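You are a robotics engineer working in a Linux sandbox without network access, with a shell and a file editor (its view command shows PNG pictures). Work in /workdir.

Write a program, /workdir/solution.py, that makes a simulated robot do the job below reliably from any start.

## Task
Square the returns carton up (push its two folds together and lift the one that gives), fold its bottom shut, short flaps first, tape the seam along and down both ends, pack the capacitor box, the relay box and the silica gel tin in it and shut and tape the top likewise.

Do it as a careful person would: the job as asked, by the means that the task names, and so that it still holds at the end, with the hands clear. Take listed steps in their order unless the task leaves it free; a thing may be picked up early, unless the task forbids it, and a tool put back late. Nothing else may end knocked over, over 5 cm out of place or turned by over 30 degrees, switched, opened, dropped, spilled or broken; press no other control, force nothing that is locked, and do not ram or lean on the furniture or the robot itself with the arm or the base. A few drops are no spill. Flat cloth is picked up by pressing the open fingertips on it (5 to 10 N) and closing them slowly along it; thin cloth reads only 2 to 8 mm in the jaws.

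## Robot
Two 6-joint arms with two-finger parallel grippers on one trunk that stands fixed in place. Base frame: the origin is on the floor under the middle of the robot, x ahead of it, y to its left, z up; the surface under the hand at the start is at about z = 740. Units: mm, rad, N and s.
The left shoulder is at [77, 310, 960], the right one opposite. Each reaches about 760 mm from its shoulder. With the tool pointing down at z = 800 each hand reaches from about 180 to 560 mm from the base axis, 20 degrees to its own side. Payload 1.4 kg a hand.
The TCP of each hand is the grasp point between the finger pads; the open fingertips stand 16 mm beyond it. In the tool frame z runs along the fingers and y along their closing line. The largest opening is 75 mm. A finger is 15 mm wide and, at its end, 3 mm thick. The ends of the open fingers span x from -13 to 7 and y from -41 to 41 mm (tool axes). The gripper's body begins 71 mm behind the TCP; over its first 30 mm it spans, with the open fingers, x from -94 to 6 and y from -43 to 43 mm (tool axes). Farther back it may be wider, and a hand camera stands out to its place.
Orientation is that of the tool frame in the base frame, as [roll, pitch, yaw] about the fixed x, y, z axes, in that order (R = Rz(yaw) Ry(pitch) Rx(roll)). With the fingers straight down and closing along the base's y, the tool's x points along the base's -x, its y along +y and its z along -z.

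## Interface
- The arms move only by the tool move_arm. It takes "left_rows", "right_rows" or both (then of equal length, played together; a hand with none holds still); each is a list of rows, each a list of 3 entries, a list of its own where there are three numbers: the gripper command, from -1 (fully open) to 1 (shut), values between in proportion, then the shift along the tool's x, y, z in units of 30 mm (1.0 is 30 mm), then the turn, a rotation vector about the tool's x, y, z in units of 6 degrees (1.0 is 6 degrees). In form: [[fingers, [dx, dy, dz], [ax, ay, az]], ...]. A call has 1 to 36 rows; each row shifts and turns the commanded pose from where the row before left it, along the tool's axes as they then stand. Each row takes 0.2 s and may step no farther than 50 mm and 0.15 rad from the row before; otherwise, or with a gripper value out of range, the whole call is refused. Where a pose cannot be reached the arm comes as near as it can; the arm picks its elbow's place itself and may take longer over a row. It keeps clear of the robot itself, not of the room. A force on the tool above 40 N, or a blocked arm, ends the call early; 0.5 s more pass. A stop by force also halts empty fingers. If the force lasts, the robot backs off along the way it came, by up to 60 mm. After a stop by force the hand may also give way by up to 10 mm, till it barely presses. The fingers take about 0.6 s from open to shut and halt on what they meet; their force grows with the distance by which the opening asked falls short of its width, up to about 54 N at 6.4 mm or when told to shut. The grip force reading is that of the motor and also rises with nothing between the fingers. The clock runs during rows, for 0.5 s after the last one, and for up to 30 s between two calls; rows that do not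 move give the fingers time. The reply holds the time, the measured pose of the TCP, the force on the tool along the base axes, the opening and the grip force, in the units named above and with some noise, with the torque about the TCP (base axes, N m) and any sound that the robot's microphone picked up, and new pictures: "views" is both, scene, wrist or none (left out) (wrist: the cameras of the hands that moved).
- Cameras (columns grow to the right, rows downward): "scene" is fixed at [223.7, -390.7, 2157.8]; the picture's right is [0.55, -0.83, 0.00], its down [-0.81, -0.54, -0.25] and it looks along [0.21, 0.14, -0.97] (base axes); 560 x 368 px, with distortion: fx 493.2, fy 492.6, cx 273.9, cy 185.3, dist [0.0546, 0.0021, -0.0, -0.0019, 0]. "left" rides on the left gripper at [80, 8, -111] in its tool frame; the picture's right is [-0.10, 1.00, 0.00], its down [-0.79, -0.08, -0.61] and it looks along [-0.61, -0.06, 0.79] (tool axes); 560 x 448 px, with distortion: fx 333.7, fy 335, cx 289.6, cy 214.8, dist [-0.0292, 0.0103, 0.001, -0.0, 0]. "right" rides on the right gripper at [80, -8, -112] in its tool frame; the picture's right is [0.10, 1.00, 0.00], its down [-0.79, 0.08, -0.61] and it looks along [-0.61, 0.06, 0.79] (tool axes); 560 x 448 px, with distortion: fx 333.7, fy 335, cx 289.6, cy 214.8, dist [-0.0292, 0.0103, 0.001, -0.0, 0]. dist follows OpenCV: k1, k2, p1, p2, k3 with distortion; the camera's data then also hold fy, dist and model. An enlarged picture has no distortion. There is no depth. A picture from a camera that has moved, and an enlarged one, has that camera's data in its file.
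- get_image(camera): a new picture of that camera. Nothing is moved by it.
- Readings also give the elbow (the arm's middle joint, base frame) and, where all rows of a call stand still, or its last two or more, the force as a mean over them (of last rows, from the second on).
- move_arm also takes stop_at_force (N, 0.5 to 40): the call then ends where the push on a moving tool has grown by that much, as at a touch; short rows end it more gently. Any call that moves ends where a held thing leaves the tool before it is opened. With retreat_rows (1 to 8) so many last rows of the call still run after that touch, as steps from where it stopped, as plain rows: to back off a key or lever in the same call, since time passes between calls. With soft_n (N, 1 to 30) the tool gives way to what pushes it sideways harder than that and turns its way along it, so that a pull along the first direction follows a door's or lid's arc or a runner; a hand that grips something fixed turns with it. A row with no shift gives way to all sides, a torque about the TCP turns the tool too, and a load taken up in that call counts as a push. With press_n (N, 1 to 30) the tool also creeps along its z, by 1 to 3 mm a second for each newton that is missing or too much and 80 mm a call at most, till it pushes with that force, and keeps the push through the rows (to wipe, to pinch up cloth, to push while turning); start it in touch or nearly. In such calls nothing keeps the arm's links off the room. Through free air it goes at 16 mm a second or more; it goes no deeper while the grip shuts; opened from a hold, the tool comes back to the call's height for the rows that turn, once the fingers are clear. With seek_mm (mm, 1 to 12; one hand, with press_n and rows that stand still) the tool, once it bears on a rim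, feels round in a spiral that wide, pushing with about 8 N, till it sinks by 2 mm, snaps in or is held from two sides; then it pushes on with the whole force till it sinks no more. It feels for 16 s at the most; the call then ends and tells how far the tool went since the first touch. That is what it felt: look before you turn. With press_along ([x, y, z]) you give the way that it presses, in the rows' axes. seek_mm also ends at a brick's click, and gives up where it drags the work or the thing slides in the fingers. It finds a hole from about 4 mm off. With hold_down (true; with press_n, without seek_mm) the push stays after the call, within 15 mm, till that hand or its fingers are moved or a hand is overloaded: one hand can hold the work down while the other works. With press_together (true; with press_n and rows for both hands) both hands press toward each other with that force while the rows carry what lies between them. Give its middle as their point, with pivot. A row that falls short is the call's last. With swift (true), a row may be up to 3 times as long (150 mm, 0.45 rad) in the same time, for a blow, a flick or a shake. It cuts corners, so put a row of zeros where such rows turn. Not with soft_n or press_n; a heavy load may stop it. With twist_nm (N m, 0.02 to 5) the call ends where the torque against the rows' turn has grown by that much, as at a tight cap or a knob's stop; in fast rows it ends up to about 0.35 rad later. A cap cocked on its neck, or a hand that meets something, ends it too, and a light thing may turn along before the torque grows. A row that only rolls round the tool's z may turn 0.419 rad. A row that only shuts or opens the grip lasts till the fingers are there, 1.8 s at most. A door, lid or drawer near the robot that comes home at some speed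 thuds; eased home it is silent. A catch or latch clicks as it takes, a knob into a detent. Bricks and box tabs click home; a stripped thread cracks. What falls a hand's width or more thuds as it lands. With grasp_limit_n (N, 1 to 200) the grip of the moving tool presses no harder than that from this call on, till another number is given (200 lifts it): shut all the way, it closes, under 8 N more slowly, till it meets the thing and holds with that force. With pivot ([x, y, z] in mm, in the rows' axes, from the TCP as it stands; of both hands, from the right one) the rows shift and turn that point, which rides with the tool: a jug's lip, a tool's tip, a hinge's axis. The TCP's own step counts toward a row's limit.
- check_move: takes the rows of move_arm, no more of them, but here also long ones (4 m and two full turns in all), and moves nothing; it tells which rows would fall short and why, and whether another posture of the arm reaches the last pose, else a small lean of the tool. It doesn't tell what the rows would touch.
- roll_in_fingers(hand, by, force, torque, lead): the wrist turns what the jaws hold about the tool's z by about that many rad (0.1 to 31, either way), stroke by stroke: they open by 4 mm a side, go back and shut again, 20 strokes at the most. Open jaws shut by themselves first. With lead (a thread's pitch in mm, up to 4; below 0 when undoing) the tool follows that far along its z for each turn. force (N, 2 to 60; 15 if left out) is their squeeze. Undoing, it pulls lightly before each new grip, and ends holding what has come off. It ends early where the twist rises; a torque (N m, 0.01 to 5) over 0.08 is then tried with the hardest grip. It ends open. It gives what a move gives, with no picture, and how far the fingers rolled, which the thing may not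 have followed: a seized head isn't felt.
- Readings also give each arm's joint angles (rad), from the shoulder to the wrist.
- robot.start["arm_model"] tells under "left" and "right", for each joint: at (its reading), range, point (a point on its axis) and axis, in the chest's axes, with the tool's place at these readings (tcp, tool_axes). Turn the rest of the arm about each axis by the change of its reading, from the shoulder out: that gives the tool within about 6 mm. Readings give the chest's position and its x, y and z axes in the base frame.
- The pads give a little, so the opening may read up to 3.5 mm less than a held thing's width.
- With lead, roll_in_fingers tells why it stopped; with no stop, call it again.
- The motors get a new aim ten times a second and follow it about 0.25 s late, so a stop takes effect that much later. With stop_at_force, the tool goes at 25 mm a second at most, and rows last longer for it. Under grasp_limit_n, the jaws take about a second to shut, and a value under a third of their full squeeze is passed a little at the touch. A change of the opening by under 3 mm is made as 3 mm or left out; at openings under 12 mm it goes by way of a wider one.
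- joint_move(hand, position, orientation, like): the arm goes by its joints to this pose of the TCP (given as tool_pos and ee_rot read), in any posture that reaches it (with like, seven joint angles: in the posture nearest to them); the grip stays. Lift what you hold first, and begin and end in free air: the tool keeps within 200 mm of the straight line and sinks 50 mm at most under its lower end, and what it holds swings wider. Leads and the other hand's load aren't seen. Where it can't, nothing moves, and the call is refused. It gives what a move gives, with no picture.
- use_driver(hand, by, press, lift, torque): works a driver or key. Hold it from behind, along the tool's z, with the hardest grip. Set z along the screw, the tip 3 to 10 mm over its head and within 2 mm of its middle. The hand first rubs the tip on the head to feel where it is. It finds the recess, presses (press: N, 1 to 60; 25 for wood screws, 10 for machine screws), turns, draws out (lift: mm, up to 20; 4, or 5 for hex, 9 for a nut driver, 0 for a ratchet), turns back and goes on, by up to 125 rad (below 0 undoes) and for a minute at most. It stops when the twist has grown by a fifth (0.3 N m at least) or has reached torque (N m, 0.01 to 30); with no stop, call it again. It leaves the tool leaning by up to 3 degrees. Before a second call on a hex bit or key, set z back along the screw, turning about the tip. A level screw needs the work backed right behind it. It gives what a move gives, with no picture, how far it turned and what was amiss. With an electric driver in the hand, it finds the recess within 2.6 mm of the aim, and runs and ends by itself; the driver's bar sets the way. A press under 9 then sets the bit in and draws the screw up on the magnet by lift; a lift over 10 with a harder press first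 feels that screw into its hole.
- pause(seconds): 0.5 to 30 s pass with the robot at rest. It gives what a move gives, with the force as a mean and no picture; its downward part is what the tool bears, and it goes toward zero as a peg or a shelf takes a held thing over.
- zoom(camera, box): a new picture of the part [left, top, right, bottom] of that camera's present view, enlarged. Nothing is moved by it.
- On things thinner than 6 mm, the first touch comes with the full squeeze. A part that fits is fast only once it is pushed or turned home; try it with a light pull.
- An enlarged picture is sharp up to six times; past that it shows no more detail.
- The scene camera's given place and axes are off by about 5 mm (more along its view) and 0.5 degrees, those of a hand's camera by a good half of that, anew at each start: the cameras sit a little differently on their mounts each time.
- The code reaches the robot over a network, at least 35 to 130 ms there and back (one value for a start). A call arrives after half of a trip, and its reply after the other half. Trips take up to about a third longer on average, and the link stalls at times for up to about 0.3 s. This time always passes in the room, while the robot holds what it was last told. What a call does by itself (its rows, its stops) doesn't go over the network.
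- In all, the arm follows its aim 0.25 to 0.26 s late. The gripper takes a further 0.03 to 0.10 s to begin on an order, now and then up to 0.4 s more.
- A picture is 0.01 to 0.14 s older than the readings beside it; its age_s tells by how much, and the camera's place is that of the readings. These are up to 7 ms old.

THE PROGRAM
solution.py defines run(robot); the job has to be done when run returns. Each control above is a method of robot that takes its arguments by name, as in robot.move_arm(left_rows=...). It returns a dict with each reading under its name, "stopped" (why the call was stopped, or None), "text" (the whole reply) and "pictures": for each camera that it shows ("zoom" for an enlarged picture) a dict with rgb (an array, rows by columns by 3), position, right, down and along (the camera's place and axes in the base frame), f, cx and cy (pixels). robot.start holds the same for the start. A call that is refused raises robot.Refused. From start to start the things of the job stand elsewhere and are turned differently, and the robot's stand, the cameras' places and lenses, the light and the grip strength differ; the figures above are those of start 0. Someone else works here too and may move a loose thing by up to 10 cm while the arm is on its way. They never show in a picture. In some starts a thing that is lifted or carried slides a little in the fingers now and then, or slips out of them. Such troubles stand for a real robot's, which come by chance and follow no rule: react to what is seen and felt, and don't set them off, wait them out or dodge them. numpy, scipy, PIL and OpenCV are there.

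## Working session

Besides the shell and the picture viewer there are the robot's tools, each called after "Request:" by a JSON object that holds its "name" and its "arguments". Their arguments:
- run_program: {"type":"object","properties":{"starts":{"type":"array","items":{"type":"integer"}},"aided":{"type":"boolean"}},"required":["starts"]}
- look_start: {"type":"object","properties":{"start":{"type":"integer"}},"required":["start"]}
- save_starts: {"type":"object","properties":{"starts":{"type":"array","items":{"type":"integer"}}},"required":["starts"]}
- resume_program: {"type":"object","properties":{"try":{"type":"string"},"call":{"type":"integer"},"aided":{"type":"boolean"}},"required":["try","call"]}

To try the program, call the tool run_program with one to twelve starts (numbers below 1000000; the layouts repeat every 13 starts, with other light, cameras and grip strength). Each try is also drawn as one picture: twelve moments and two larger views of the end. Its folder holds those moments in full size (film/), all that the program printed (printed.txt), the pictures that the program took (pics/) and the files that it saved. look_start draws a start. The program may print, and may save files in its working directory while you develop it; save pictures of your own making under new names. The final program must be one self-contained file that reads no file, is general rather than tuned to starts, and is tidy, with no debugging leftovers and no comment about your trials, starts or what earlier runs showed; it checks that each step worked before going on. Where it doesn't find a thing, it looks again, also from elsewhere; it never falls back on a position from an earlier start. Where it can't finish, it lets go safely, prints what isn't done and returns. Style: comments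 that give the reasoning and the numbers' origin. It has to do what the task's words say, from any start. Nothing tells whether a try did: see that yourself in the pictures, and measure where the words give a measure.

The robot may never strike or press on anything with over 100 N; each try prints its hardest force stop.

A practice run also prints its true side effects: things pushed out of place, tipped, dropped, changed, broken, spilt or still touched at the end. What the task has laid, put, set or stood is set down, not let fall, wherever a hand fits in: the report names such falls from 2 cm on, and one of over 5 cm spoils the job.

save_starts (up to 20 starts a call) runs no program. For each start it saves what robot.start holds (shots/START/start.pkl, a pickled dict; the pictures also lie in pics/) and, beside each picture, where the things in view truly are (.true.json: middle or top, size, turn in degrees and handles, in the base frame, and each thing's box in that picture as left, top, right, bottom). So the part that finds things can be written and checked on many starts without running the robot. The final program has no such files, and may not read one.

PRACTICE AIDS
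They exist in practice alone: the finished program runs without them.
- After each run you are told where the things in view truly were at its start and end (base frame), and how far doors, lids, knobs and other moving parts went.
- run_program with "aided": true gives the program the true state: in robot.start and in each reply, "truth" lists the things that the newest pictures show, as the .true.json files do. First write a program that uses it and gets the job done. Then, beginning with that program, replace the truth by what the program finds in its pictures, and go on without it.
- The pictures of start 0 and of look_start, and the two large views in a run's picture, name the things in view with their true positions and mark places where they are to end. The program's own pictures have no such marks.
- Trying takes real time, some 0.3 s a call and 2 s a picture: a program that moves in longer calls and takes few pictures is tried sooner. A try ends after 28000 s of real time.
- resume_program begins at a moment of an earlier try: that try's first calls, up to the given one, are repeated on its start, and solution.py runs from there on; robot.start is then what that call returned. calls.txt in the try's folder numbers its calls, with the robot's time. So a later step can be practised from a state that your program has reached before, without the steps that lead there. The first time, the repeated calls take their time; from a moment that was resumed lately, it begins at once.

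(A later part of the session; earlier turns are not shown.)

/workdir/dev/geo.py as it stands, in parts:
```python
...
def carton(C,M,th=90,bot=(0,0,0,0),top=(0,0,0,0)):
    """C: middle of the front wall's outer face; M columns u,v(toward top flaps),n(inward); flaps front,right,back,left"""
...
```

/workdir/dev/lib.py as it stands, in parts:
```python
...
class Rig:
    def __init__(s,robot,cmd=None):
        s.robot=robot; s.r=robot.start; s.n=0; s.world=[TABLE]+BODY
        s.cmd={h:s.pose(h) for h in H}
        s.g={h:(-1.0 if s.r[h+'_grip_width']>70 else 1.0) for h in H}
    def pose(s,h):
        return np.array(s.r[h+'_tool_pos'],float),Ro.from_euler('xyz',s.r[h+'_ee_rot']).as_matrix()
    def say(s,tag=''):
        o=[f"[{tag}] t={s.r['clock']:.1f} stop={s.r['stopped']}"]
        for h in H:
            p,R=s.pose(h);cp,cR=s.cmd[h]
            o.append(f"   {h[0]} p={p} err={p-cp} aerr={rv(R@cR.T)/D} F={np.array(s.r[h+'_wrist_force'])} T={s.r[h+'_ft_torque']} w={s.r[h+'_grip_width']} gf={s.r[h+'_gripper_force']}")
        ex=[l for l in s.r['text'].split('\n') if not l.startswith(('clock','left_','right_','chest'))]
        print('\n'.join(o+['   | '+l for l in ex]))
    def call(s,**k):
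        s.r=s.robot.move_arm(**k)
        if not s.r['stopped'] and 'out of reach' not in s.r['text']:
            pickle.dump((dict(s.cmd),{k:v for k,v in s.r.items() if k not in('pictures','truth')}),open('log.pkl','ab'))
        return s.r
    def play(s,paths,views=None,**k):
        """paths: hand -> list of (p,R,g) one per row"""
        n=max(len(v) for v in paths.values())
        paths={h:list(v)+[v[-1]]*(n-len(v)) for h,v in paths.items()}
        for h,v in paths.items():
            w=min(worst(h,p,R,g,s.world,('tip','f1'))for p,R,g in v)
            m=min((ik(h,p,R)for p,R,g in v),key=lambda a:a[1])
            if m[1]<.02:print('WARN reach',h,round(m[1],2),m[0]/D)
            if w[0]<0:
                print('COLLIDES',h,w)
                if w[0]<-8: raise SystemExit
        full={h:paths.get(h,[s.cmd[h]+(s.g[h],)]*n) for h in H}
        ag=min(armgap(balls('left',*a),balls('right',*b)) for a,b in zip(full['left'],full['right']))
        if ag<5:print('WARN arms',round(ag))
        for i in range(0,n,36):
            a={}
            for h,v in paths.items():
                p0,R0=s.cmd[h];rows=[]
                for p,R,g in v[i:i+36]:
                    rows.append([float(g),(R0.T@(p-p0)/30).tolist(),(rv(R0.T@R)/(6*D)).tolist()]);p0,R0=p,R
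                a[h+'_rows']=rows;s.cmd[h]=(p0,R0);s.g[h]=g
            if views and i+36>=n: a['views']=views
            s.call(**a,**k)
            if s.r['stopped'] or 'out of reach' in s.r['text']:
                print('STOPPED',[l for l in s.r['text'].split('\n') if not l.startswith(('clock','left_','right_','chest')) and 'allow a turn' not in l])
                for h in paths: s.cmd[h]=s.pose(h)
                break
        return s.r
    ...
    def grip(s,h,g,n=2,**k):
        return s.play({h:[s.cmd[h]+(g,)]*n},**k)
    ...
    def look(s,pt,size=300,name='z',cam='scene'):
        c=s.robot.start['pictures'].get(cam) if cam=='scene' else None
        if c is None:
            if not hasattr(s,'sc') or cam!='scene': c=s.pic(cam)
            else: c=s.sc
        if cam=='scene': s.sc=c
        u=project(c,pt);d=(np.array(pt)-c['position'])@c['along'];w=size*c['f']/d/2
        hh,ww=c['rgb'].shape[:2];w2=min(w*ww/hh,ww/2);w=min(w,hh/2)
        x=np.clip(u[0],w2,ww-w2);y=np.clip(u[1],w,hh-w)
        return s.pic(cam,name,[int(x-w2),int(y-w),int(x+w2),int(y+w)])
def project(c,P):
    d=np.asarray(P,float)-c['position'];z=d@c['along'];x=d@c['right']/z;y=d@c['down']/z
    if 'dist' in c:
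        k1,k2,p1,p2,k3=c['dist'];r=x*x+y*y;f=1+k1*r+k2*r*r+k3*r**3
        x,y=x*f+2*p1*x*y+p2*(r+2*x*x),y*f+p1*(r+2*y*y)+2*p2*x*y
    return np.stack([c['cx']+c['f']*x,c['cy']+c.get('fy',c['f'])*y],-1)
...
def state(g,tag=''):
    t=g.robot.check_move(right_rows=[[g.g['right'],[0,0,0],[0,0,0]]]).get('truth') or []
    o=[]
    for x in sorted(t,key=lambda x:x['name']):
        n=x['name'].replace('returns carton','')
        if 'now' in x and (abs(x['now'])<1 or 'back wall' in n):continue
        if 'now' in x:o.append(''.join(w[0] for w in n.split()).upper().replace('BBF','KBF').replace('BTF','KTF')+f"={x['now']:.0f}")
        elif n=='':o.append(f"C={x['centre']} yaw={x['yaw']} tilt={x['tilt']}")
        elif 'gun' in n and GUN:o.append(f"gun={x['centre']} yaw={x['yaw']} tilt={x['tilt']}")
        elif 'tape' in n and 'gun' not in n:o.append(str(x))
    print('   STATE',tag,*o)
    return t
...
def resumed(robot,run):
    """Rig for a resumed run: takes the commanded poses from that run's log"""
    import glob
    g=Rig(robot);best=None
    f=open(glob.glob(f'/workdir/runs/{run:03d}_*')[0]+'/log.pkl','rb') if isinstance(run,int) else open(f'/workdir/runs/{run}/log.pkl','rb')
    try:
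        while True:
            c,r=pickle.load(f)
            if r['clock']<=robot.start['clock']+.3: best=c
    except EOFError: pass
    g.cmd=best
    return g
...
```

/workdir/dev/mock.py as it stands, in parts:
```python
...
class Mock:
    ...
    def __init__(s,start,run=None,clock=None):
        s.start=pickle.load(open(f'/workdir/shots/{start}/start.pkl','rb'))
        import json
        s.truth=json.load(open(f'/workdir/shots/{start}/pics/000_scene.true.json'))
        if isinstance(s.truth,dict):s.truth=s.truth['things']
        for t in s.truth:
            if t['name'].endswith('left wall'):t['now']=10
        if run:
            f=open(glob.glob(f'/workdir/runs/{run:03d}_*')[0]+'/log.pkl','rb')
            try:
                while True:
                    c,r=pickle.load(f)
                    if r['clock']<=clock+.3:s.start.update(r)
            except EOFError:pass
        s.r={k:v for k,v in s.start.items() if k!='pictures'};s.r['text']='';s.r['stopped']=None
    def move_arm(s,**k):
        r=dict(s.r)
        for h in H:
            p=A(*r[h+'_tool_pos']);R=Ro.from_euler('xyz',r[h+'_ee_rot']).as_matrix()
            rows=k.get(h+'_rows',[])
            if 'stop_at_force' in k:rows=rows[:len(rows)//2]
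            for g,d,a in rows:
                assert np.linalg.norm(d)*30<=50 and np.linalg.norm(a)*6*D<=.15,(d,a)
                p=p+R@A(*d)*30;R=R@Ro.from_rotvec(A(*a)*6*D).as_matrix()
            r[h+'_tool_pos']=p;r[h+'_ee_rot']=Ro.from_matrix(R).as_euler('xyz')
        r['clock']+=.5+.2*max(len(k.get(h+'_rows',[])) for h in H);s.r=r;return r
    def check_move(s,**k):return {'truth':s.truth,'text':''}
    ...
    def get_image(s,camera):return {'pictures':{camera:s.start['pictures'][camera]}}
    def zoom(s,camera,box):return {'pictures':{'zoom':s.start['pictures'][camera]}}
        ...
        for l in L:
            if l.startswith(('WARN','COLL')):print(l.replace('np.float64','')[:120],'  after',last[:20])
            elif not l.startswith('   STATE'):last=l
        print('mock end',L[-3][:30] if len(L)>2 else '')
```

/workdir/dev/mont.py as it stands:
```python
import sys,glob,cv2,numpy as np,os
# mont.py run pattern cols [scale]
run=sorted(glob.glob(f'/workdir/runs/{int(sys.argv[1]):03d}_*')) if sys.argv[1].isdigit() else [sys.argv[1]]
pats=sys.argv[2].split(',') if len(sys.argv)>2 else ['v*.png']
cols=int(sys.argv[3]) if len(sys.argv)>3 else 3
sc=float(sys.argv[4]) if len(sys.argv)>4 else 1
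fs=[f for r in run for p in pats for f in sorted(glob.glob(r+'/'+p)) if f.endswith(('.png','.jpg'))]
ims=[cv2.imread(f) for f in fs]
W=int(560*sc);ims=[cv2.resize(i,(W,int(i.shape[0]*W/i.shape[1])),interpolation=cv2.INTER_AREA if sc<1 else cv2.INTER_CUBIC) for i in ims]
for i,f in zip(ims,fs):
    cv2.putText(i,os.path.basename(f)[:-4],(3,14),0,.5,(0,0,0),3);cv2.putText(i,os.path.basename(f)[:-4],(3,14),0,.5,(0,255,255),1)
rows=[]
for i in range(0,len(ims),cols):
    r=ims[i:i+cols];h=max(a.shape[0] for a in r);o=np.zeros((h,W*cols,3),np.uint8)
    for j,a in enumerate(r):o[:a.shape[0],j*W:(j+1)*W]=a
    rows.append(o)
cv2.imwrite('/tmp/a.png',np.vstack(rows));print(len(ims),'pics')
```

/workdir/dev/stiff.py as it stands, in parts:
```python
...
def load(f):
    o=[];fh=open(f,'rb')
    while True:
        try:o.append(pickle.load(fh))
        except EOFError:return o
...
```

```bash
mkdir -p /workdir/src; cd /workdir; cat > src/a_geometry.py <<'E'
import itertools

import cv2
import numpy as np
from scipy.optimize import least_squares, minimize
from scipy.spatial.transform import Rotation

# ----------------------------------------------------------------------------- geometry
# Lengths are in mm, forces in N. Joint angles are in rad, all other angles in degrees.
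X, Y, Z = np.eye(3)
DEG = np.pi / 180
HANDS = ("left", "right")
SIDE = {"left": 1, "right": -1}
TABLE_Z = 740.0


def vec(*a):
    return np.array(a, float)


def unit(v):
    return v / np.linalg.norm(v)


def turn(axis, rad):
    """Rotation matrices about a unit axis, for one angle or an array of them."""
    k = np.array([[0, -axis[2], axis[1]], [axis[2], 0, -axis[0]], [-axis[1], axis[0], 0]])
    a = np.asarray(rad, float)[..., None, None]
    return np.eye(3) + np.sin(a) * k + (1 - np.cos(a)) * (k @ k)


def rotvec(R):
    return Rotation.from_matrix(R).as_rotvec()


def wrap(degrees, period=360):
    return (degrees + period / 2) % period - period / 2


def down(heading=0.0, lean=0.0, side=0.0, roll=0.0):
    """Tool orientation. From straight down, the fingertips lean ahead along the heading and
    then to its left (side); roll turns the hand about its fingers."""
    straight = np.diag([-1.0, 1.0, -1.0])
    return turn(Z, heading * DEG) @ turn(X, side * DEG) @ turn(Y, -lean * DEG) @ straight @ turn(Z, roll * DEG)


# ----------------------------------------------------------------------------- the arms
# Link lengths and joint ranges are those of robot.start["arm_model"], written as a base
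# yaw, three pitch joints, a wrist yaw and a wrist roll.
UPPER, FORE, WRIST = 264.0, vec(245, 0, 60), 74.0
FLANGE_TO_TCP = vec(44, 0, 166.3)
TOOL_AHEAD = np.array([[0, 0, 1], [0, 1, 0], [-1, 0, 0]], float)
LOW = vec(-2.58, -1.536, 0.035, -1.536, -1.536, -2.059)
HIGH = vec(2.58, 2.059, 3.054, 1.536, 1.536, 2.059)
# Joint stiffness in N m/rad, from the lag of the tool behind its command under known pushes.
STIFFNESS = vec(280, 350, 350, 30, 11.5, 9)
FINGERTIP = vec(-3, 0, 16)


def shoulder(hand):
    return vec(60, 300 * SIDE[hand], 960)


def forward(hand, q):
    """Joint angles (..., 6) -> TCP, tool axes, a point on each joint's axis, those axes."""
    R1 = turn(Z, q[..., 0])
    p2 = shoulder(hand) + R1 @ vec(20, 0, 0)
    R2 = R1 @ turn(Y, q[..., 1])
    p3 = p2 + R2 @ (UPPER * Z)
    R3 = R2 @ turn(Y, q[..., 2] - np.pi / 2)
    p4 = p3 + R3 @ FORE
    R4 = R3 @ turn(Y, q[..., 3])
    p5 = p4 + R4 @ (WRIST * X)
    R5 = R4 @ turn(Z, q[..., 4])
    R = R5 @ turn(X, q[..., 5]) @ TOOL_AHEAD
    points = [shoulder(hand), p2, p3, p4, p5, p5]
    return p5 + R @ FLANGE_TO_TCP, R, points, [Z, R1 @ Y, R1 @ Y, R1 @ Y, R4 @ Z, R5 @ X]


def inverse(hand, p, R):
    """Poses -> joint angles (elbow up) and the margin: rad left to the nearest joint stop,
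    or the spare reach in units of 200 mm. Below 0 the pose is out of reach."""
    w = p - R @ FLANGE_TO_TCP - shoulder(hand)
    base = np.arctan2(w[..., 1], w[..., 0])
    M = turn(Z, -base) @ R @ TOOL_AHEAD.T
    pitch = np.arctan2(-M[..., 2, 0], M[..., 0, 0])
    yaw = np.arcsin(np.clip(M[..., 1, 0], -1, 1))
    roll = np.arctan2(-M[..., 1, 2], M[..., 1, 1])
    x = np.hypot(w[..., 0], w[..., 1]) - WRIST * np.cos(pitch) - 20
    z = w[..., 2] + WRIST * np.sin(pitch)
    reach, fore = np.hypot(x, z), np.linalg.norm(FORE)
    bend = np.arccos(np.clip((reach ** 2 - UPPER ** 2 - fore ** 2) / (2 * UPPER * fore), -1, 1))
    lift = np.arctan2(x, z) - np.arctan2(fore * np.sin(bend), UPPER + fore * np.cos(bend))
    elbow = bend + np.arctan2(FORE[2], FORE[0])
    q = np.stack([base, lift, elbow, wrap(pitch - lift - elbow + np.pi / 2, 2 * np.pi), yaw, roll], -1)
    return q, np.minimum(np.minimum(q - LOW, HIGH - q).min(-1), (UPPER + fore - reach) / 200)


def place(hand, R, point, where, force=None):
    """The command that brings a point of the tool to a place. With a force, the command lies
    so far beyond that the soft joints push with it there."""
    p = where - R @ point
    if force is None:
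        return p, R
    q = inverse(hand, p, R)[0]
    points, axes = forward(hand, q)[2:]
    torque = np.array([np.cross(a, (where - o) / 1000) @ force for a, o in zip(axes, points)])
    return forward(hand, q + torque / STIFFNESS)[:2]


# ----------------------------------------------------------------------------- clearances
# The hand as balls (x, y, z, radius in the tool frame), from its given spans and from how
# its fingers and camera look in the pictures. The first two of a finger are its very tip.
FINGER_BALLS = vec([-7, 1.5, 12, 4], [2, 1.5, 12, 4], [-14, 3, -6, 6], [0, 3, -6, 6], [-26, 5, -28, 8],
                   [-3, 7, -28, 9], [-50, 9, -50, 10], [-25, 10, -52, 13], [-5, 11, -52, 13], [-80, 10, -62, 12])
BODY_BALLS = vec(*[[x, y, -78, 14] for x in (-80, -44, -8) for y in (-32, 0, 32)],
                 *[[-44, 0, z, 31] for z in (-105, -135, -165)],
                 [-80, 0, -100, 18], [15, 0, -120, 9], [45, 0, -120, 9])
# (from joint, to joint, share of the way, radius) along wrist, forearm and upper arm
LINK_BALLS = ([(4, 3, t, 37) for t in (0.5, 1)] + [(3, 2, t, 38) for t in (0.2, 0.4, 0.6, 0.8)]
              + [(3, 2, 1, 48)] + [(2, 1, t, 44) for t in (0.3, 0.6, 0.9)])


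def hand_balls(hand, grip):
    finger = FINGER_BALLS + vec(0, 18.75 * (1 - grip), 0, 0)
    return np.vstack([finger, finger * vec(1, -1, 1, 1), BODY_BALLS, [84, 8 * SIDE[hand], -117, 22]])


def arm_balls(hand, q, tool_balls):
    """Centres (..., n, 3) and radii of the balls that stand for an arm with its hand."""
    p, R, joints, _ = forward(hand, q)
    tool = p[..., None, :] + tool_balls[:, :3] @ np.swapaxes(R, -1, -2)
    links = np.stack([joints[a] + (joints[b] - joints[a]) * t for a, b, t, _ in LINK_BALLS], -2)
    return np.concatenate([tool, links], -2), np.r_[tool_balls[:, 3], [r for *_, r in LINK_BALLS]]


def box(centre, size, R=np.eye(3)):
    return np.array(centre, float), np.array(size, float) / 2, R


def box_gaps(balls, boxes):
    """For each ball, its distance from the nearest box (below 0: how deep it is inside)."""
    centres, radii = balls
    gaps = np.full(centres.shape[:-1], 1e3)
    for centre, half, R in boxes:
        d = np.abs((centres - centre) @ R) - half
        gaps = np.minimum(gaps, np.linalg.norm(np.maximum(d, 0), axis=-1) + np.minimum(d.max(-1), 0))
    return gaps - radii


def ball_gap(a, b):
    d = np.linalg.norm(a[0][..., :, None, :] - b[0][..., None, :, :], axis=-1)
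    return (d - a[1][:, None] - b[1]).min((-1, -2))


# The table, and the robot's crossbar as far out as check_move refuses the hand's camera.
FIXED = [box((500, 0, TABLE_Z - 100), (3000, 3000, 200)), box((45, 0, 750), (230, 860, 200))]
E
cat > src/b_motion.py <<'E'


# ----------------------------------------------------------------------------- motion
class Trouble(Exception):
    """A step did not work out."""


class Arms:
    """Moves the two arms, and keeps track of the commanded poses that rows start from."""

    def __init__(self, robot):
        self.robot = robot
        self.reading = robot.start
        self.command = {h: self.pose(h) for h in HANDS}
        self.grip = {h: float(np.clip(1 - self.width(h) / 37.5, -1, 1)) for h in HANDS}
        self.load = {h: np.zeros((0, 4)) for h in HANDS}  # balls of what a hand carries
        self.random = np.random.default_rng(0)

    def pose(self, hand):
        R = Rotation.from_euler("xyz", self.reading[hand + "_ee_rot"]).as_matrix()
        return vec(*self.reading[hand + "_tool_pos"]), R

    def point(self, hand, point=FINGERTIP):
        p, R = self.pose(hand)
        return p + R @ point

    def force(self, hand):
        return vec(*self.reading[hand + "_wrist_force"])

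    def width(self, hand):
        return self.reading[hand + "_grip_width"]

    def joints(self, hand):
        return inverse(hand, *self.command[hand])[0]

    def balls(self, hand, q=None, grip=None):
        tool = np.vstack([hand_balls(hand, self.grip[hand] if grip is None else grip), self.load[hand]])
        return arm_balls(hand, self.joints(hand) if q is None else q, tool)

    def play(self, paths, settle=1, **options):
        """Runs paths (hand: one pose a row) together. Returns whether they ran to their end."""
        count = max(len(path) for path in paths.values()) + settle
        paths = {h: list(path) + [path[-1]] * (count - len(path)) for h, path in paths.items()}
        for first in range(0, count, 36):
            rows = {}
            for hand, path in paths.items():
                rows[hand + "_rows"] = []
                for p, R in path[first:first + 36]:
                    p0, R0 = self.command[hand]
                    rows[hand + "_rows"].append([self.grip[hand], (R0.T @ (p - p0) / 30).tolist(),
                                                 (rotvec(R0.T @ R) / (6 * DEG)).tolist()])
                    self.command[hand] = p, R
            self.reading = self.robot.move_arm(**rows, **options)
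            if self.reading["stopped"] or "out of reach" in self.reading["text"]:
                for hand in paths:
                    self.command[hand] = self.pose(hand)
                return False
        return True

    def straight(self, hand, poses, step, swing):
        path, (p0, R0) = [], self.command[hand]
        for p, R in poses:
            w = rotvec(R0.T @ R)
            n = max(1, int(np.ceil(max(np.linalg.norm(p - p0) / step, np.linalg.norm(w) / swing))))
            path += [(p0 + (p - p0) * i / n, R0 @ Rotation.from_rotvec(w * i / n).as_matrix())
                     for i in range(1, n + 1)]
            p0, R0 = p, R
        return path

    def move(self, *stations, step=20.0, swing=0.1, settle=1, **options):
        """Straight lines through stations ({hand: pose}); the hands reach each one together.
        step (mm) and swing (rad) are the most that a row of 0.2 s covers."""
        start, paths = dict(self.command), {h: [] for h in stations[0]}
        for station in stations:
            n = max(len(self.straight(h, [pose], step, swing)) for h, pose in station.items())
            for hand, (p, R) in station.items():
                p0, R0 = self.command[hand]
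                w = rotvec(R0.T @ R)
                paths[hand] += [(p0 + (p - p0) * i / n, R0 @ Rotation.from_rotvec(w * i / n).as_matrix())
                                for i in range(1, n + 1)]
                self.command[hand] = p, R
        self.command = start
        return self.play(paths, settle, **options)

    def shifted(self, hand, by):
        p, R = self.command[hand]
        return p + by, R

    def fingers(self, grips, rows=3, **options):
        self.grip.update(grips)
        self.play({h: [self.command[h]] for h in grips}, rows - 1, **options)

    def touch(self, hand, way, force=5.0):
        """Moves along the vector `way` until the push has grown by `force`. True at a touch."""
        return not self.move({hand: self.shifted(hand, way)}, step=4, stop_at_force=force)

    def route(self, hand, goal, boxes, grip, margin):
        """Joint angles of a way to `goal` that keeps clear of the boxes and the other arm:
        direct if it can be, else by a two-tree random search, then shortened."""
        start, other = self.joints(hand), self.balls(HANDS[hand == "left"])

        def clearance(q):
            balls = self.balls(hand, q, grip)
            return np.minimum(box_gaps(balls, boxes + FIXED).min(-1), ball_gap(balls, other) - 10)

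        ends = [(forward(hand, q)[0], clearance(q) - 2) for q in (start, goal)]

        def free(a, b):
            q = np.linspace(a, b, 2 + int(np.abs(b - a).max() / 0.035))
            p = forward(hand, q)[0]
            # Near its ends the way may be as tight as those ends are.
            need = np.min([c + 0.2 * np.linalg.norm(p - e, axis=1) for e, c in ends], 0)
            return bool((clearance(q) >= np.minimum(need, margin)).all())

        trees = [[(start, None)], [(goal, None)]]
        way = [start, goal] if free(start, goal) else None
        for trial in range(1500):
            if way:
                break
            tree, far = trees[trial % 2], trees[1 - trial % 2]
            middle = start + (goal - start) * self.random.random()
            aim = np.clip(middle + self.random.normal(size=6) * vec(0.3, 0.4, 0.5, 0.6, 0.5, 0.5) * (1 + trial / 500),
                          LOW + 0.1, HIGH - vec(0.1, 0.1, 0.5, 0.1, 0.2, 0.1))
            aim[2], aim[4] = max(aim[2], 0.45), max(aim[4], -1.33)
            near = min(tree, key=lambda node: np.abs(node[0] - aim).sum())
            aim = near[0] + (aim - near[0]) * min(1.0, self.random.uniform(0.1, 0.7) / np.abs(aim - near[0]).max())
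            if not free(near[0], aim):
                continue
            tree.append((aim, near))
            meet = min(far, key=lambda node: np.abs(node[0] - aim).sum())
            if free(aim, meet[0]):
                halves = []
                for node in (tree[-1], meet):
                    halves.append([])
                    while node:
                        halves[-1].append(node[0])
                        node = node[1]
                way = (halves[0][::-1] + halves[1])[::-1 if trial % 2 else 1]
        if not way:
            raise Trouble("no clear way for the %s arm" % hand)
        for _ in range(30 if len(way) > 2 else 0):
            i, j = sorted(self.random.choice(len(way) - 1, 2, replace=False))
            a = way[i] + (way[i + 1] - way[i]) * self.random.random()
            b = way[j] + (way[j + 1] - way[j]) * self.random.random()
            if free(a, b):
                way = way[:i + 1] + [a, b] + way[j + 1:]
        return way

    def travel(self, goals, boxes, grips=None, margin=22.0, step=42.0):
        """Takes hands through free air to their goal poses, one after the other, or together
        where their ways allow it. The grips change on the way."""
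        grips, start, ways = grips or {}, dict(self.command), {}
        for hand, (p, R) in goals.items():
            q, spare = inverse(hand, p, R)
            if spare < 0:
                raise Trouble("a pose is out of the %s arm's reach" % hand)
            widest = min(self.grip[hand], grips.get(hand, 1))
            way = self.route(hand, q, boxes, widest, margin)
            fine = np.vstack([np.linspace(a, b, 2 + int(np.abs(b - a).max() / 0.004)) for a, b in zip(way, way[1:])])
            ps, Rs = forward(hand, fine)[:2]
            length = np.maximum(np.linalg.norm(np.diff(ps, axis=0), axis=1) / step,
                                np.linalg.norm(rotvec(np.swapaxes(Rs[:-1], 1, 2) @ Rs[1:]), axis=1) / 0.125)
            length = np.r_[0, np.cumsum(length)]
            marks = np.linspace(0, length[-1], 2 + int(length[-1]))[1:]
            ways[hand] = np.vstack([fine[np.searchsorted(length, marks[:-1])], q])
            self.command[hand] = p, R
        self.command = start
        count = max(len(q) for q in ways.values())
        both = [self.balls(h, q[np.minimum(np.arange(count), len(q) - 1)], -1) for h, q in ways.items()]
        together = len(both) == 2 and ball_gap(*both).min() > 40
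        for group in [list(ways)] if together else [[h] for h in ways]:
            self.grip.update({h: g for h, g in grips.items() if h in group})
            if not self.play({h: list(zip(*forward(h, ways[h])[:2])) for h in group}):
                raise Trouble("an arm was stopped on its way")
E
cat > dev/dbg.py <<'E'
# development harness: loads the parts of the program and adds logging
import sys,glob,pickle,os
for _f in sorted(glob.glob('/workdir/src/*.py')):
    exec(compile(open(_f).read(),_f,'exec'),globals())
np.set_printoptions(precision=1,suppress=True,linewidth=170)
from lib import project,ray as _ray,onz
_play=Arms.play
WORLD=[]
def _logged(s,paths,settle=1,**k):
    for h,v in paths.items():
        q,m=inverse(h,np.array([a for a,b in v]),np.array([b for a,b in v]))
        if m.min()<.02:print('WARN reach',h,round(m.min(),2),q[m.argmin()]/DEG)
        d=box_gaps(s.balls(h,q),FIXED+WORLD);d[:,[0,1,2,3,10,11,12,13]]=99
        if d.min()<0 and 'stop_at_force' not in k:print('WARN hits',h,round(d.min()),'ball',np.unravel_index(d.argmin(),d.shape)[1],'row',np.unravel_index(d.argmin(),d.shape)[0],'of',len(v))
    n=max(len(v) for v in paths.values())
    B=[s.balls(h,np.array([inverse(h,*paths[h][min(i,len(paths[h])-1)])[0] if h in paths else s.joints(h) for i in range(n)])) for h in HANDS]
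    if ball_gap(*B).min()<3:print('WARN arms',round(ball_gap(*B).min()))
    ok=_play(s,paths,settle,**k)
    ex=[l for l in s.reading['text'].split('\n') if l and not l.startswith(('clock','left_','right_','chest')) and 'allow a turn' not in l and 'as was asked' not in l]
    if ex:print('   |',*[e[:170] for e in ex])
    pickle.dump((dict(s.command),dict(s.grip),{k:v for k,v in s.reading.items() if k not in('pictures','truth')}),open('log.pkl','ab'))
    return ok
Arms.play=_logged
def quiet(): sys.stdout=open('out.txt','w',buffering=1)
def resumed(robot,run):
    a=Arms(robot);f=open(glob.glob(f'/workdir/runs/{run:03d}_*' if isinstance(run,int) else f'/workdir/runs/{run}')[0]+'/log.pkl','rb')
    try:
        while True:
            c,g,r=pickle.load(f)
            if r['clock']<=robot.start['clock']+.3:a.command,a.grip=c,g
    except EOFError:pass
    return a
def one(a,tag,hs=HANDS):
    o=f"{tag} t={a.reading['clock']:.0f}"
    for h in hs:
        o+=f" | {h[0]} {np.round(a.point(h)).astype(int)} e={np.round(a.pose(h)[0]-a.command[h][0]).astype(int)} F={np.round(a.force(h)).astype(int)}"
        if .5<a.width(h)<74:o+=f" w={a.width(h)}"
    print(o)
def truth(a):
    t=a.robot.check_move(right_rows=[[a.grip['right'],[0,0,0],[0,0,0]]]).get('truth') or []
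    return {x['name'].replace('returns carton','').strip() or 'carton':x for x in t}
def state(a,tag='',gun=False):
    t=truth(a);o=[]
    for n,x in sorted(t.items()):
        if 'now' in x:
            if abs(x['now'])>=2 and n!='back wall' and not(n=='right wall' and 'left wall' in t):o.append(''.join(w[0] for w in n.replace('back','k').split()).upper()+f"={x['now']:.0f}")
        elif n=='carton' or gun and 'gun' in n:o.append(f"{n[-3:]}={np.array(x['centre']).astype(int)} y{x['yaw']:.0f} t{x['tilt']}")
        elif 'tape' in n and 'gun' not in n:o.append(str(x))
    print('   S',tag,*o);return t
_n=[0]
def save(a,p,name):
    _n[0]+=1;f=f'v{_n[0]:02d}_{name}';cv2.imwrite(f+'.png',p['rgb'][:,:,::-1]);pickle.dump((p,{k:v for k,v in a.reading.items() if k!='pictures'}),open(f+'.pkl','wb'))
def look(a,pt,size=400,name='s'):
    if not hasattr(a,'sc'):a.sc=a.robot.start['pictures'].get('scene') or a.robot.get_image(camera='scene')['pictures']['scene']
    c=a.sc;u=project(c,pt);w=size*c['f']/((pt-c['position'])@c['along'])/2;hh,ww=c['rgb'].shape[:2];w2=min(w*ww/hh,ww/2);w=min(w,hh/2)
    x=np.clip(u[0],w2,ww-w2);y=np.clip(u[1],w,hh-w)
    save(a,a.robot.zoom(camera='scene',box=[int(x-w2),int(y-w),int(x+w2),int(y+w)])['pictures']['zoom'],name)
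def wrist(a,h,name='w'): save(a,a.robot.get_image(camera=h)['pictures'][h],name)
def sleeve(O,M,th=90,bot=(0,0,0,0),top=(0,0,0,0)):
    import geo
    return [b[:3] for b in geo.carton(O,M,th,bot,top)]
E
python3 - <<'E'
s=open('/workdir/dev/mock.py').read()
s=s.replace("c,r=pickle.load(f)","r=pickle.load(f)[-1]").replace("if l.startswith(('WARN','COLL'))","if l.startswith(('WARN','COLL','!'))").replace("not l.startswith('   STATE')","not l.startswith('   S')")
open('/workdir/dev/mock.py','w').write(s)
E
cat > dev/st.py <<'E'
from dbg import *
def frame(a,tag=''):
    t=state(a,tag)['carton'];return vec(*t['centre'][:2],740),t['yaw']+90
def axes(C,yaw):
    u=turn(Z,(yaw-90)*DEG)@X;v=np.cross(Z,u)
    return u,v,lambda a,b,c:C+a*u+b*v+c*Z
def tip(h,R,P,F=None):return place(h,R,FINGERTIP,P,F)
def lw(a):return truth(a)['left wall']['now']
def square(a):
    C,yaw=frame(a);u,v,P=axes(C,yaw)
    RL=down(yaw,5,-33);RR=down(yaw,10,-12);PT=vec(-3,5,6)
    flat=[box(P(85,0,7),(410,272,14),np.c_[u,v,Z])]
    a.travel({'left':tip('left',RL,P(-134,0,30)),'right':tip('right',RR,P(305,0,30))},flat,{'left':1,'right':1})
    z={}
    for h in HANDS:a.touch(h,-45*Z);z[h]=a.point(h)[2]-740
    L=lambda f:tip('left',RL,P(-123,0,z['left']+1),f*u-(4+.3*f)*Z)
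    def Rr(z,f,sd=-12):
        d=unit(vec(410,z));return place('right',down(yaw,10,sd),PT,P(290,0,z),-f*(d[0]*u+d[1]*Z))
    z0=z['right']+10
    a.move({'left':L(0),'right':Rr(z0,0)},{'left':L(4),'right':Rr(z0,7)},step=4)
    for f in (13,17,21,26,31):
        a.move({'left':L(f*.8),'right':Rr(z0+12,f)},step=6,settle=2);one(a,f)
        if lw(a)>4:break
    else: raise SystemExit
    C,yaw=frame(a);u,v,P=axes(C,yaw)
    def arc(t,f):
        c=vec(117+167*np.cos(t*DEG),3+167*np.sin(t*DEG));d=unit(c-vec(-120,0));c=c+d*3
        return place('right',down(yaw,np.interp(t,(10,90),(10,32)),-15),PT,P(c[0],0,c[1]),-f*(d[0]*u+d[1]*Z))
    S=((14,12),(20,10),(30,9),(45,7),(60,5),(75,4),(90,2),(96,1))
    a.move(*[{'left':L(f*.5 if t<80 else 0),'right':arc(t,f)} for t in range(12,97,3) for f in [np.interp(t,*zip(*S))]],step=12);one(a,'arc');state(a)
    a.move({'left':tip('left',RL,P(-150,0,z['left']+4))},{'left':tip('left',RL,P(-165,0,40))},step=12)
def standup(a):
    if 10!=lw(a)<60:raise SystemExit
    C,yaw=frame(a);u,v,P=axes(C,yaw);M=np.c_[u,v,Z]
    W=sleeve(C,M);RP=down(yaw,45)
    for h in HANDS:
        s=-118*SIDE[h]
        if h=='right':a.move({h:a.shifted(h,20*Z+30*u)})
        a.travel({h:(P(s,-160,72),RP)},W,{h:-.3});state(a,'pre')
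        a.move({h:(P(s,-116,62),RP)},step=15);one(a,'in',[h]);state(a)
        a.fingers({h:1},grasp_limit_n=4);one(a,'pinch',[h]);state(a)
        if not 1<a.width(h)<8 and a.width(h)!=75:raise SystemExit
    look(a,P(0,0,50),500)
    r=np.hypot(252,62);a0=np.arctan2(62,252)
    for ph in (15,30,45,60,75,90):
        R=down(yaw,45-ph/4);b=-116+ph*.8;z=r*np.sin(a0+ph*DEG) if ph<76 else r+8
        a.move({h:(P(-118*SIDE[h],b,z),R) for h in HANDS},step=15);one(a,ph);state(a)
    look(a,P(0,0,150),500)
    a.move({h:(P(-118*SIDE[h],b,250),R) for h in HANDS},step=5);one(a,'down');state(a)
    a.fingers({h:-.5 for h in HANDS},5);state(a,'open')
    look(a,P(0,0,150),500)
E
cat > solution.py <<'E'
import sys; sys.path.insert(0,'/workdir/dev')
from st import *
def run(robot):
    quiet()
    a=Arms(robot)
    square(a);standup(a)
E
time python3 dev/mock.py 6
```

```text
WARN hits left -3 ball 35 row 27 of 28   after arc t=21 | l [479 12
mock end pinch t=32 | l [379 102 815] e
real	0m2.871s
user	0m2.293s
sys	0m0.602s
```

```bash
cd /workdir; sed -i 's/P(s,-160,72)/P(s,-157,84)/; s/a.width(h)!=75/a.width(h)<74/' dev/st.py; python3 dev/mock.py 6
```

```text
mock end    S  ton=[491  -7 742] y-85 t
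```

Request:
{"name": "run_program", "arguments": {"starts": [6], "aided": true}}

```text
start 6: the program crashed; ended at 32 s after 18 calls; force stops 0; side effects: w carton back is still touched; picture: runs/030_start6/film.png
truly, at the start (base frame, mm): returns carton middle [491.0, -7.0, 742.0], turned -85.0 degrees; capacitor box middle [599.0, 328.0, 769.0], turned -21.0 degrees; returns carton inside top [446.0, -11.0, 828.0], turned -85.0 degrees; relay box middle [494.0, 263.0, 766.0], turned -79.0 degrees; silica gel tin middle [611.0, 190.0, 769.0], turned -178.0 degrees; returns carton front bottom flap middle [397.0, -15.0, 742.0], turned to 0.0 degrees (shut 90.0, open 0.0); returns carton left bottom flap middle [398.0, 21.0, 749.0], turned to 0.0 degrees (shut 90.0, open 0.0); returns carton back bottom flap middle [412.0, -184.0, 752.0], turned to 0.0 degrees (shut 90.0, open 0.0); returns carton left wall middle [488.0, 28.0, 749.0], turned to 2.0 degrees (shut 90.0, open 0.0); returns carton back wall middle [505.0, -176.0, 752.0], turned to 178.0 degrees (shut 90.0, open 0.0); returns carton left top flap middle [578.0, 36.0, 749.0], turned to 0.0 degrees (shut 90.0, open 0.0); returns carton front top flap middle [584.0, 1.0, 742.0], turned to 0.0 degrees (shut 90.0, open 0.0); returns board middle [492.0, 263.0, 744.0], turned -79.0 degrees; returns carton back top flap middle [599.0, -168.0, 752.0], turned to 0.0 degrees (shut 90.0, open 0.0)
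truly, at the end (base frame, mm): returns carton middle [534.0, 87.0, 769.0], turned -98.0 degrees; capacitor box middle [599.0, 328.0, 769.0], turned -21.0 degrees; relay box middle [503.0, 283.0, 766.0], turned -75.0 degrees; silica gel tin middle [617.0, 217.0, 771.0], turned -165.0 degrees; returns carton right wall middle [504.0, -70.0, 829.0], turned to 71.2 degrees (shut 90.0, open 0.0); returns carton right bottom flap middle [416.0, -56.0, 821.0], turned to -0.0 degrees (shut 90.0, open 0.0); returns carton right top flap middle [593.0, -83.0, 837.0], turned to -0.0 degrees (shut 90.0, open 0.0); returns carton back wall middle [508.0, 13.0, 924.0], turned to 108.8 degrees (shut 90.0, open 0.0); returns carton left bottom flap middle [449.0, 183.0, 856.0], turned to 0.0 degrees (shut 90.0, open 0.0); returns carton front bottom flap middle [441.0, 101.0, 761.0], turned to 0.7 degrees (shut 90.0, open 0.0); returns carton back bottom flap middle [416.0, 27.0, 915.0], turned to 0.0 degrees (shut 90.0, open 0.0); returns carton back top flap middle [601.0, -1.0, 932.0], turned to 0.1 degrees (shut 90.0, open 0.0); returns carton left wall middle [538.0, 169.0, 864.0], turned to 71.2 degrees (shut 90.0, open 0.0); returns board middle [492.0, 263.0, 744.0], turned -79.0 degrees; returns carton front top flap middle [626.0, 72.0, 777.0], turned to 0.3 degrees (shut 90.0, open 0.0); returns carton left top flap middle [626.0, 155.0, 871.0], turned to 1.0 degrees (shut 90.0, open 0.0)
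truly, parts that move: returns carton front bottom flap turns from 90 (shut) to 0 (open) degrees: 0 at the start, 0 to 0.7 on the way, 0.7 at the end; returns carton left bottom flap turns from 90 (shut) to 0 (open) degrees: 0 at the start, 0 to 0 on the way, 0 at the end; returns carton back bottom flap turns from 90 (shut) to 0 (open) degrees: 0 at the start, 0 to 0 on the way, 0 at the end; returns carton left wall turns from 90 (shut) to 0 (open) degrees: 2 at the start, 2 to 92 on the way, 71.2 at the end; returns carton back wall turns from 90 (shut) to 0 (open) degrees: 178 at the start, 88 to 178 on the way, 108.8 at the end; returns carton left top flap turns from 90 (shut) to 0 (open) degrees: 0 at the start, 0 to 1 on the way, 1 at the end; returns carton front top flap turns from 90 (shut) to 0 (open) degrees: 0 at the start, 0 to 0.3 on the way, 0.3 at the end; returns carton back top flap turns from 90 (shut) to 0 (open) degrees: 0 at the start, 0 to 0.1 on the way, 0.1 at the end
Traceback (most recent call last):
  File "solution.py", line 6, in run
    square(a);standup(a)
              ~~~~~~~^^^
  File "/workdir/dev/st.py", line 39, in standup
    a.travel({h:(P(s,-157,84),RP)},W,{h:-.3});state(a,'pre')
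    ~~~~~~~~^^^^^^^^^^^^^^^^^^^^^^^^^^^^^^^^^
  File "/workdir/src/b_motion.py", line 174, in travel
    raise Trouble("an arm was stopped on its way")
dbg.Trouble: an arm was stopped on its way
```

```bash
cd /workdir; cut -c1-160 runs/030_*/out.txt; python3 dev/mont.py 30 'v*.png' 3 .8 2>&1 | tail -1
```

```text
   S  ton=[491  -7 742] y-85 t0 LW=2
13 t=13 | l [477 121 742] e=[ 1 20 -5] F=[ 1 15 10] | r [ 518 -281  752] e=[  3 -23   0] F=[ 2 -7 -1]
17 t=15 | l [477 120 742] e=[ 3 25 -8] F=[ 1 16  9] | r [ 518 -279  753] e=[  4 -36   0] F=[  2 -13  -1]
21 t=16 | l [476 118 742] e=[  4  30 -12] F=[-1 20 11] | r [ 517 -278  752] e=[  6 -48  -1] F=[ -3 -15   1]
   S  ton=[489   5 742] y-85 t0 LW=5
arc t=24 | l [477 130 741] e=[-1 -3  5] F=[0 2 4] | r [ 500 -111  905] e=[ -2 -11   2] F=[-3 -5  2]
   S  ton=[487   8 743] y-85 t1 LW=92
   S  ton=[483  49 757] y-86 t6 LW=85
WARN hits left -6 ball 35 row 24 of 25
   | left hand out of reach, approached as far as the arm can: row 24 (row 24: the arm would meet the robot's body; short by 8.0 mm and 0.035 rad)
ValueError: need at least one array to concatenate
```

```bash
cd /workdir; sed -n 24,36p runs/029_start6/calls.txt; python3 - <<'E'
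s=open('/workdir/dev/dbg.py').read()
s=s.replace("""            c,g,r=pickle.load(f)
""","""            x=pickle.load(f);c,r=x[0],x[-1];g=x[1] if len(x)==3 else {h:1 for h in HANDS}
""")
open('/workdir/dev/dbg.py','w').write(s)
s=open('/workdir/dev/st.py').read()
s=s.replace("a.travel({h:(P(s,-157,84),RP)},W,{h:-.3})","a.travel({h:(P(s,-160,84),down(yaw,33))},W,{h:-.3})")
s=s.replace("a.move({h:(P(s,-116,62),RP)},step=15)","a.move({h:(P(s,-140,66),down(yaw,40))},{h:(P(s,-116,62),RP)},step=15)")
s=s.replace("W=sleeve(C,M);RP","W=sleeve(C,M);WORLD[:]=[W[i] for i in (0,1,2,6,7,8)];RP").replace("    look(a,P(0,0,50),500)\n","    look(a,P(0,0,50),500);WORLD[:]=[]\n")
open('/workdir/dev/st.py','w').write(s)
E
cat > solution.py <<'E'
import sys; sys.path.insert(0,'/workdir/dev')
from st import *
def run(robot):
    quiet()
    a=resumed(robot,29)
    standup(a)
E
python3 dev/mock.py 6 29 45
```

```text
24 41.7 s move_arm
25 41.8 s check_move
26 43.0 s move_arm
27 43.1 s check_move
28 44.9 s move_arm
29 45.0 s check_move
30 45.1 s check_move
31 48.3 s move_arm
32 48.4 s check_move
33 49.8 s move_arm
34 49.9 s check_move
35 53.6 s move_arm
36 53.7 s check_move
WARN hits left -2 ball 19 row 19 of 20   after 
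WARN hits left -11 ball 19 row 1 of 4   after 
WARN hits left -10 ball 20 row 0 of 1   after in t=51 | l [380 101
mock end pinch t=52 | l [380 101 790] e
```

```bash
cd /workdir; python3 - <<'E'
s=open('/workdir/dev/st.py').read()
s=s.replace("a.travel({h:(P(s,-160,84),down(yaw,33))},W,{h:-.3})","a.travel({h:(P(s,-175,125),RP)},W,{h:-.3})")
s=s.replace("a.move({h:(P(s,-140,66),down(yaw,40))},{h:(P(s,-116,62),RP)},step=15)","a.move({h:(P(s,-152,95),RP)},{h:(P(s,-140,62),RP)},{h:(P(s,-116,55),RP)},step=15)")
s=s.replace("252,62","252,55").replace("arctan2(62,252)","arctan2(55,252)")
open('/workdir/dev/st.py','w').write(s)
E
python3 dev/mock.py 6 29 45
```

```text
WARN hits left -15 ball 20 row 7 of 8   after 
WARN hits left -15 ball 20 row 0 of 1   after in t=51 | l [380 101
mock end pinch t=52 | l [380 101 783] e
```

```bash
cd /workdir; cat > /tmp/s2.py <<'E'
import sys; sys.path.insert(0,'/workdir/dev')
from st import *
def flapR(yaw,inc,hd,sgn):
    # flap plane contains u and a direction inclined inc below horizontal (pointing ahead); tool z in that plane, turned hd to the left
    u,v,P=axes(vec(0,0,0),yaw);d=v*np.cos(inc*DEG)-Z*np.sin(inc*DEG)
    z=d*np.cos(hd*DEG)-u*np.sin(hd*DEG);y=sgn*np.cross(u,d);return np.c_[np.cross(y,z),y,z]
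for C in (vec(490,0,740),vec(480,-140,740),vec(440,-140,740),vec(430,-250,740)):
  u,v,P=axes(C,0);print(C)
  for sgn in (1,-1):
    for inc in (15,25,35,45):
      o=[]
      for hd in (-20,0,20,40,55):
        R=flapR(0,inc,hd,sgn);q,m=inverse('right',P(140,-120,50),R)
        d=box_gaps(arm_balls('right',q,hand_balls('right',0)),FIXED)
        o.append(f'{m:5.2f}/{d.min():3.0f}')
      print(sgn,'cam',np.round(R[:,0],1),inc,*o)
print('end')
for x,y in ((535,-100),(535,-180),(500,-100)):
  for sgn in (1,-1):
    print(x,y,sgn,*[[round(float(inverse('right',vec(x,y,995),flapR(0,inc,hd,sgn))[1]),2) for hd in (0,20,40,55)] for inc in (90,75,60)])
E
python3 /tmp/s2.py
```

```text
[490.   0. 740.]
1 cam [-0.8  0.6  0.2] 15 -0.04/-10 -0.55/-30 -0.71/-31 -0.54/  6 -0.34/ -0
1 cam [-0.7  0.6  0.3] 25 -0.20/ 21 -0.10/  7 -0.35/ -3 -0.25/ 10 -0.07/ -2
1 cam [-0.7  0.6  0.5] 35 -0.25/ 23  0.12/ 23  0.08/ 22  0.10/ 12  0.22/ -3
1 cam [-0.6  0.6  0.6] 45 -0.26/ 23  0.09/ 23  0.24/ 22  0.36/ 15  0.49/ -4
-1 cam [ 0.8 -0.6 -0.2] 15  0.30/ 17 -0.05/-20 -0.53/-33 -0.77/-41 -0.74/-24
-1 cam [ 0.7 -0.6 -0.3] 25  0.43/ 22  0.39/ 16 -0.13/  4 -0.44/ -6 -0.45/ -7
-1 cam [ 0.7 -0.6 -0.5] 35  0.57/ 22  0.46/ 23  0.24/ 23 -0.02/ 23 -0.09/ 25
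-1 cam [ 0.6 -0.6 -0.6] 45  0.72/ 22  0.55/ 23  0.31/ 23  0.22/ 24  0.24/ 26
[ 480. -140.  740.]
1 cam [-0.8  0.6  0.2] 15 -0.99/-37 -1.01/-35 -0.60/-35  0.01/  7  0.13/ -0
1 cam [-0.7  0.6  0.3] 25 -0.52/ -4 -0.59/ -6 -0.14/  5  0.41/ 10  0.21/ -2
1 cam [-0.7  0.6  0.5] 35  0.02/ 23  0.02/ 23  0.19/ 22  0.47/ 12  0.30/ -3
1 cam [-0.6  0.6  0.6] 45  0.11/ 23  0.11/ 23  0.26/ 22  0.54/ 15  0.38/ -4
-1 cam [ 0.8 -0.6 -0.2] 15 -0.35/-26 -0.88/-33 -1.08/-38 -0.70/-29 -0.22/ 11
-1 cam [ 0.7 -0.6 -0.3] 25  0.14/ 14 -0.44/ -4 -0.66/ -7 -0.17/  4 -0.33/ 24
-1 cam [ 0.7 -0.6 -0.5] 35  0.28/ 22  0.06/ 23 -0.00/ 23  0.11/ 23 -0.33/ 25
-1 cam [ 0.6 -0.6 -0.6] 45  0.36/ 22  0.15/ 23  0.08/ 23  0.19/ 24 -0.28/ 26
[ 440. -140.  740.]
1 cam [-0.8  0.6  0.2] 15 -1.33/-41 -1.37/-44 -0.81/-42  0.08/-11  0.11/ -0
1 cam [-0.7  0.6  0.3] 25 -0.97/-18 -1.07/-17 -0.33/-15  0.32/  4  0.21/ -2
1 cam [-0.7  0.6  0.5] 35 -0.16/ 12 -0.37/ 12  0.06/ 16  0.37/ 12  0.31/ -3
1 cam [-0.6  0.6  0.6] 45 -0.04/ 23 -0.05/ 23  0.13/ 22  0.43/ 15  0.40/ -4
-1 cam [ 0.8 -0.6 -0.2] 15 -0.42/-37 -1.18/-43 -1.46/-43 -0.92/-40 -0.90/ -1
-1 cam [ 0.7 -0.6 -0.3] 25  0.12/ -9 -0.78/-17 -1.20/-18 -0.35/-10 -0.75/ 11
-1 cam [ 0.7 -0.6 -0.5] 35  0.17/ 19 -0.09/ 12 -0.47/ 12 -0.02/ 13 -0.62/ 24
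-1 cam [ 0.6 -0.6 -0.6] 45  0.24/ 22  0.01/ 23 -0.07/ 23  0.07/ 24 -0.49/ 26
[ 430. -250.  740.]
1 cam [-0.8  0.6  0.2] 15 -1.28/-45 -0.59/-38  0.27/ -8  0.20/-13  0.16/ -4
1 cam [-0.7  0.6  0.3] 25 -0.98/-19 -0.07/-20  0.38/ -1  0.32/ -6  0.34/ -2
1 cam [-0.7  0.6  0.5] 35 -0.34/  8  0.09/  7  0.42/ 12  0.45/ 10  0.44/ -3
1 cam [-0.6  0.6  0.6] 45 -0.05/ 23  0.16/ 23  0.49/ 22  0.57/ 15  0.48/ -4
-1 cam [ 0.8 -0.6 -0.2] 15 -1.25/-51 -1.36/-43 -0.46/-45 -0.55/ -5 -0.04/ 13
-1 cam [ 0.7 -0.6 -0.3] 25 -0.94/-21 -1.06/-21 -0.18/-19 -0.92/  2 -0.36/ 21
-1 cam [ 0.7 -0.6 -0.5] 35 -0.38/  6 -0.35/  7 -0.20/  8 -1.00/ 16 -0.65/ 25
-1 cam [ 0.6 -0.6 -0.6] 45 -0.02/ 22 -0.06/ 23 -0.17/ 23 -0.80/ 24 -0.90/ 26
end
535 -100 1 [-0.32, -0.22, 0.1, 0.19] [0.09, 0.22, 0.31, 0.35] [0.16, 0.27, 0.34, 0.37]
535 -100 -1 [-0.33, -0.2, -0.1, 0.06] [-0.09, 0.08, 0.22, 0.31] [0.2, 0.37, 0.5, 0.56]
535 -180 1 [-0.33, -0.28, -0.03, 0.03] [0.18, 0.25, 0.28, 0.27] [0.32, 0.44, 0.5, 0.44]
535 -180 -1 [-0.31, -0.26, -0.24, -0.14] [0.07, 0.17, 0.24, 0.27] [0.36, 0.48, 0.53, 0.52]
500 -100 1 [-0.35, 0.06, 0.26, 0.34] [0.13, 0.24, 0.31, 0.34] [0.13, 0.25, 0.33, 0.36]
500 -100 -1 [-0.31, -0.21, 0.1, 0.22] [0.05, 0.22, 0.36, 0.46] [0.32, 0.5, 0.64, 0.71]
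```

```bash
cd /workdir; python3 - <<'E'
s=open('/workdir/dev/st.py').read()
a=s.index("    a.move(*[{'left':L(f*.5 if");
s=s[:a]+'''    a.move(*[{'left':L(f*.5),'right':arc(t,f)} for t in range(12,top+1,4) for f in [np.interp(t,*zip(*S))]],step=12);one(a,'arc');state(a)
    a.move(*[{'left':L(0),'right':arc(t,1)} for t in range(top,15,-8)],step=20);state(a,'eased')
    a.move({'left':tip('left',RL,P(-145,0,z['left']+4)),'right':a.shifted('right',25*u)},{'left':tip('left',RL,P(-165,0,40)),'right':a.shifted('right',35*u+30*Z)},step=12);state(a,'free')
def flapR(yaw,inc,hd,sgn):
    u,v,P=axes(vec(0,0,0),yaw);d=v*np.cos(inc*DEG)-Z*np.sin(inc*DEG)
    z=d*np.cos(hd*DEG)-u*np.sin(hd*DEG);y=sgn*np.cross(u,d);return np.c_[np.cross(y,z),y,z]
def standup(a,hd=0,sgn=-1,inc0=25,inc1=70):
    th=lw(a);C,yaw=frame(a);u,v,P=axes(C,yaw);M=np.c_[u,v,Z];h='right'
    W=sleeve(C,M,th);a.travel({'left':(vec(300,330,900),down(0,20))},W)
    n=2+166*np.sin(th*DEG);uu=166*np.cos(th*DEG)-20;R=flapR(yaw,inc0,hd,sgn)
    a.travel({h:(P(uu,-165,n+18),R)},W,{h:0})
    a.move({h:(P(uu,-124,n+4),R)},step=10);one(a,'in',[h]);state(a);wrist(a,h)
    a.fingers({h:1},4,grasp_limit_n=25);one(a,'pinch',[h]);state(a)
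    if not 1<a.width(h)<8 and a.width(h)<74:raise SystemExit
    for ph in (20,35,50,65,80,90):
        n1=np.interp(ph,(0,50),(n,150));z=260*np.sin(ph*DEG)+n1*np.cos(ph*DEG)
        a.move({h:(P(uu-ph*.9,-124+ph*1.7,z),flapR(yaw,np.interp(ph,(20,75),(inc0,inc1)),hd,sgn))},step=15);one(a,ph,[h]);state(a)
        if ph in(50,90):look(a,P(0,0,100),550)
    a.fingers({h:0},4);state(a,'open')
    a.move({h:a.shifted(h,-60*a.command[h][1][:,2])});state(a,'off')
    look(a,P(0,0,150),500)
'''
s=s.replace("def square(a):","def square(a,top=60):")
open('/workdir/dev/st.py','w').write(s)
E
cat > solution.py <<'E'
import sys; sys.path.insert(0,'/workdir/dev')
from st import *
def run(robot):
    quiet()
    a=Arms(robot)
    square(a);standup(a)
E
python3 dev/mock.py 6
```

```text
WARN hits right -6 ball 36 row 16 of 17   after arc t=18 | l [479 11
WARN hits right -6 ball 36 row 0 of 5   after arc t=18 | l [479 11
WARN reach right -0.01 [ 34.   51.7  22.3  88.4  -9.5 -62.5]   after 65 t=39 | r [ 492  -
WARN reach right -0.05 [ 33.9  57.5  13.8  91.1  -9.5 -62.6]   after 80 t=40 | r [ 514  -
WARN reach right -0.03 [ 33.9  59.1  13.8  89.5  -9.5 -62.6]   after 90 t=42 | r [ 531  -
WARN reach right -0.14 [ 35.1  52.9  13.8  95.8  -9.9 -61.4]   after 90 t=42 | r [ 531  -
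mock end WARN reach right -0.14 [ 35.1 
```

```bash
cd /workdir; sed -i 's/square(a);standup(a)/square(a);standup(a,0,-1,25,60)/' solution.py; sed -i 's/-60\*a.command/-40*a.command/' dev/st.py; python3 dev/mock.py 6
```

```text
WARN hits right -6 ball 36 row 16 of 17   after arc t=18 | l [479 11
WARN hits right -6 ball 36 row 0 of 5   after arc t=18 | l [479 11
mock end    S open ton=[491  -7 742] y-
```

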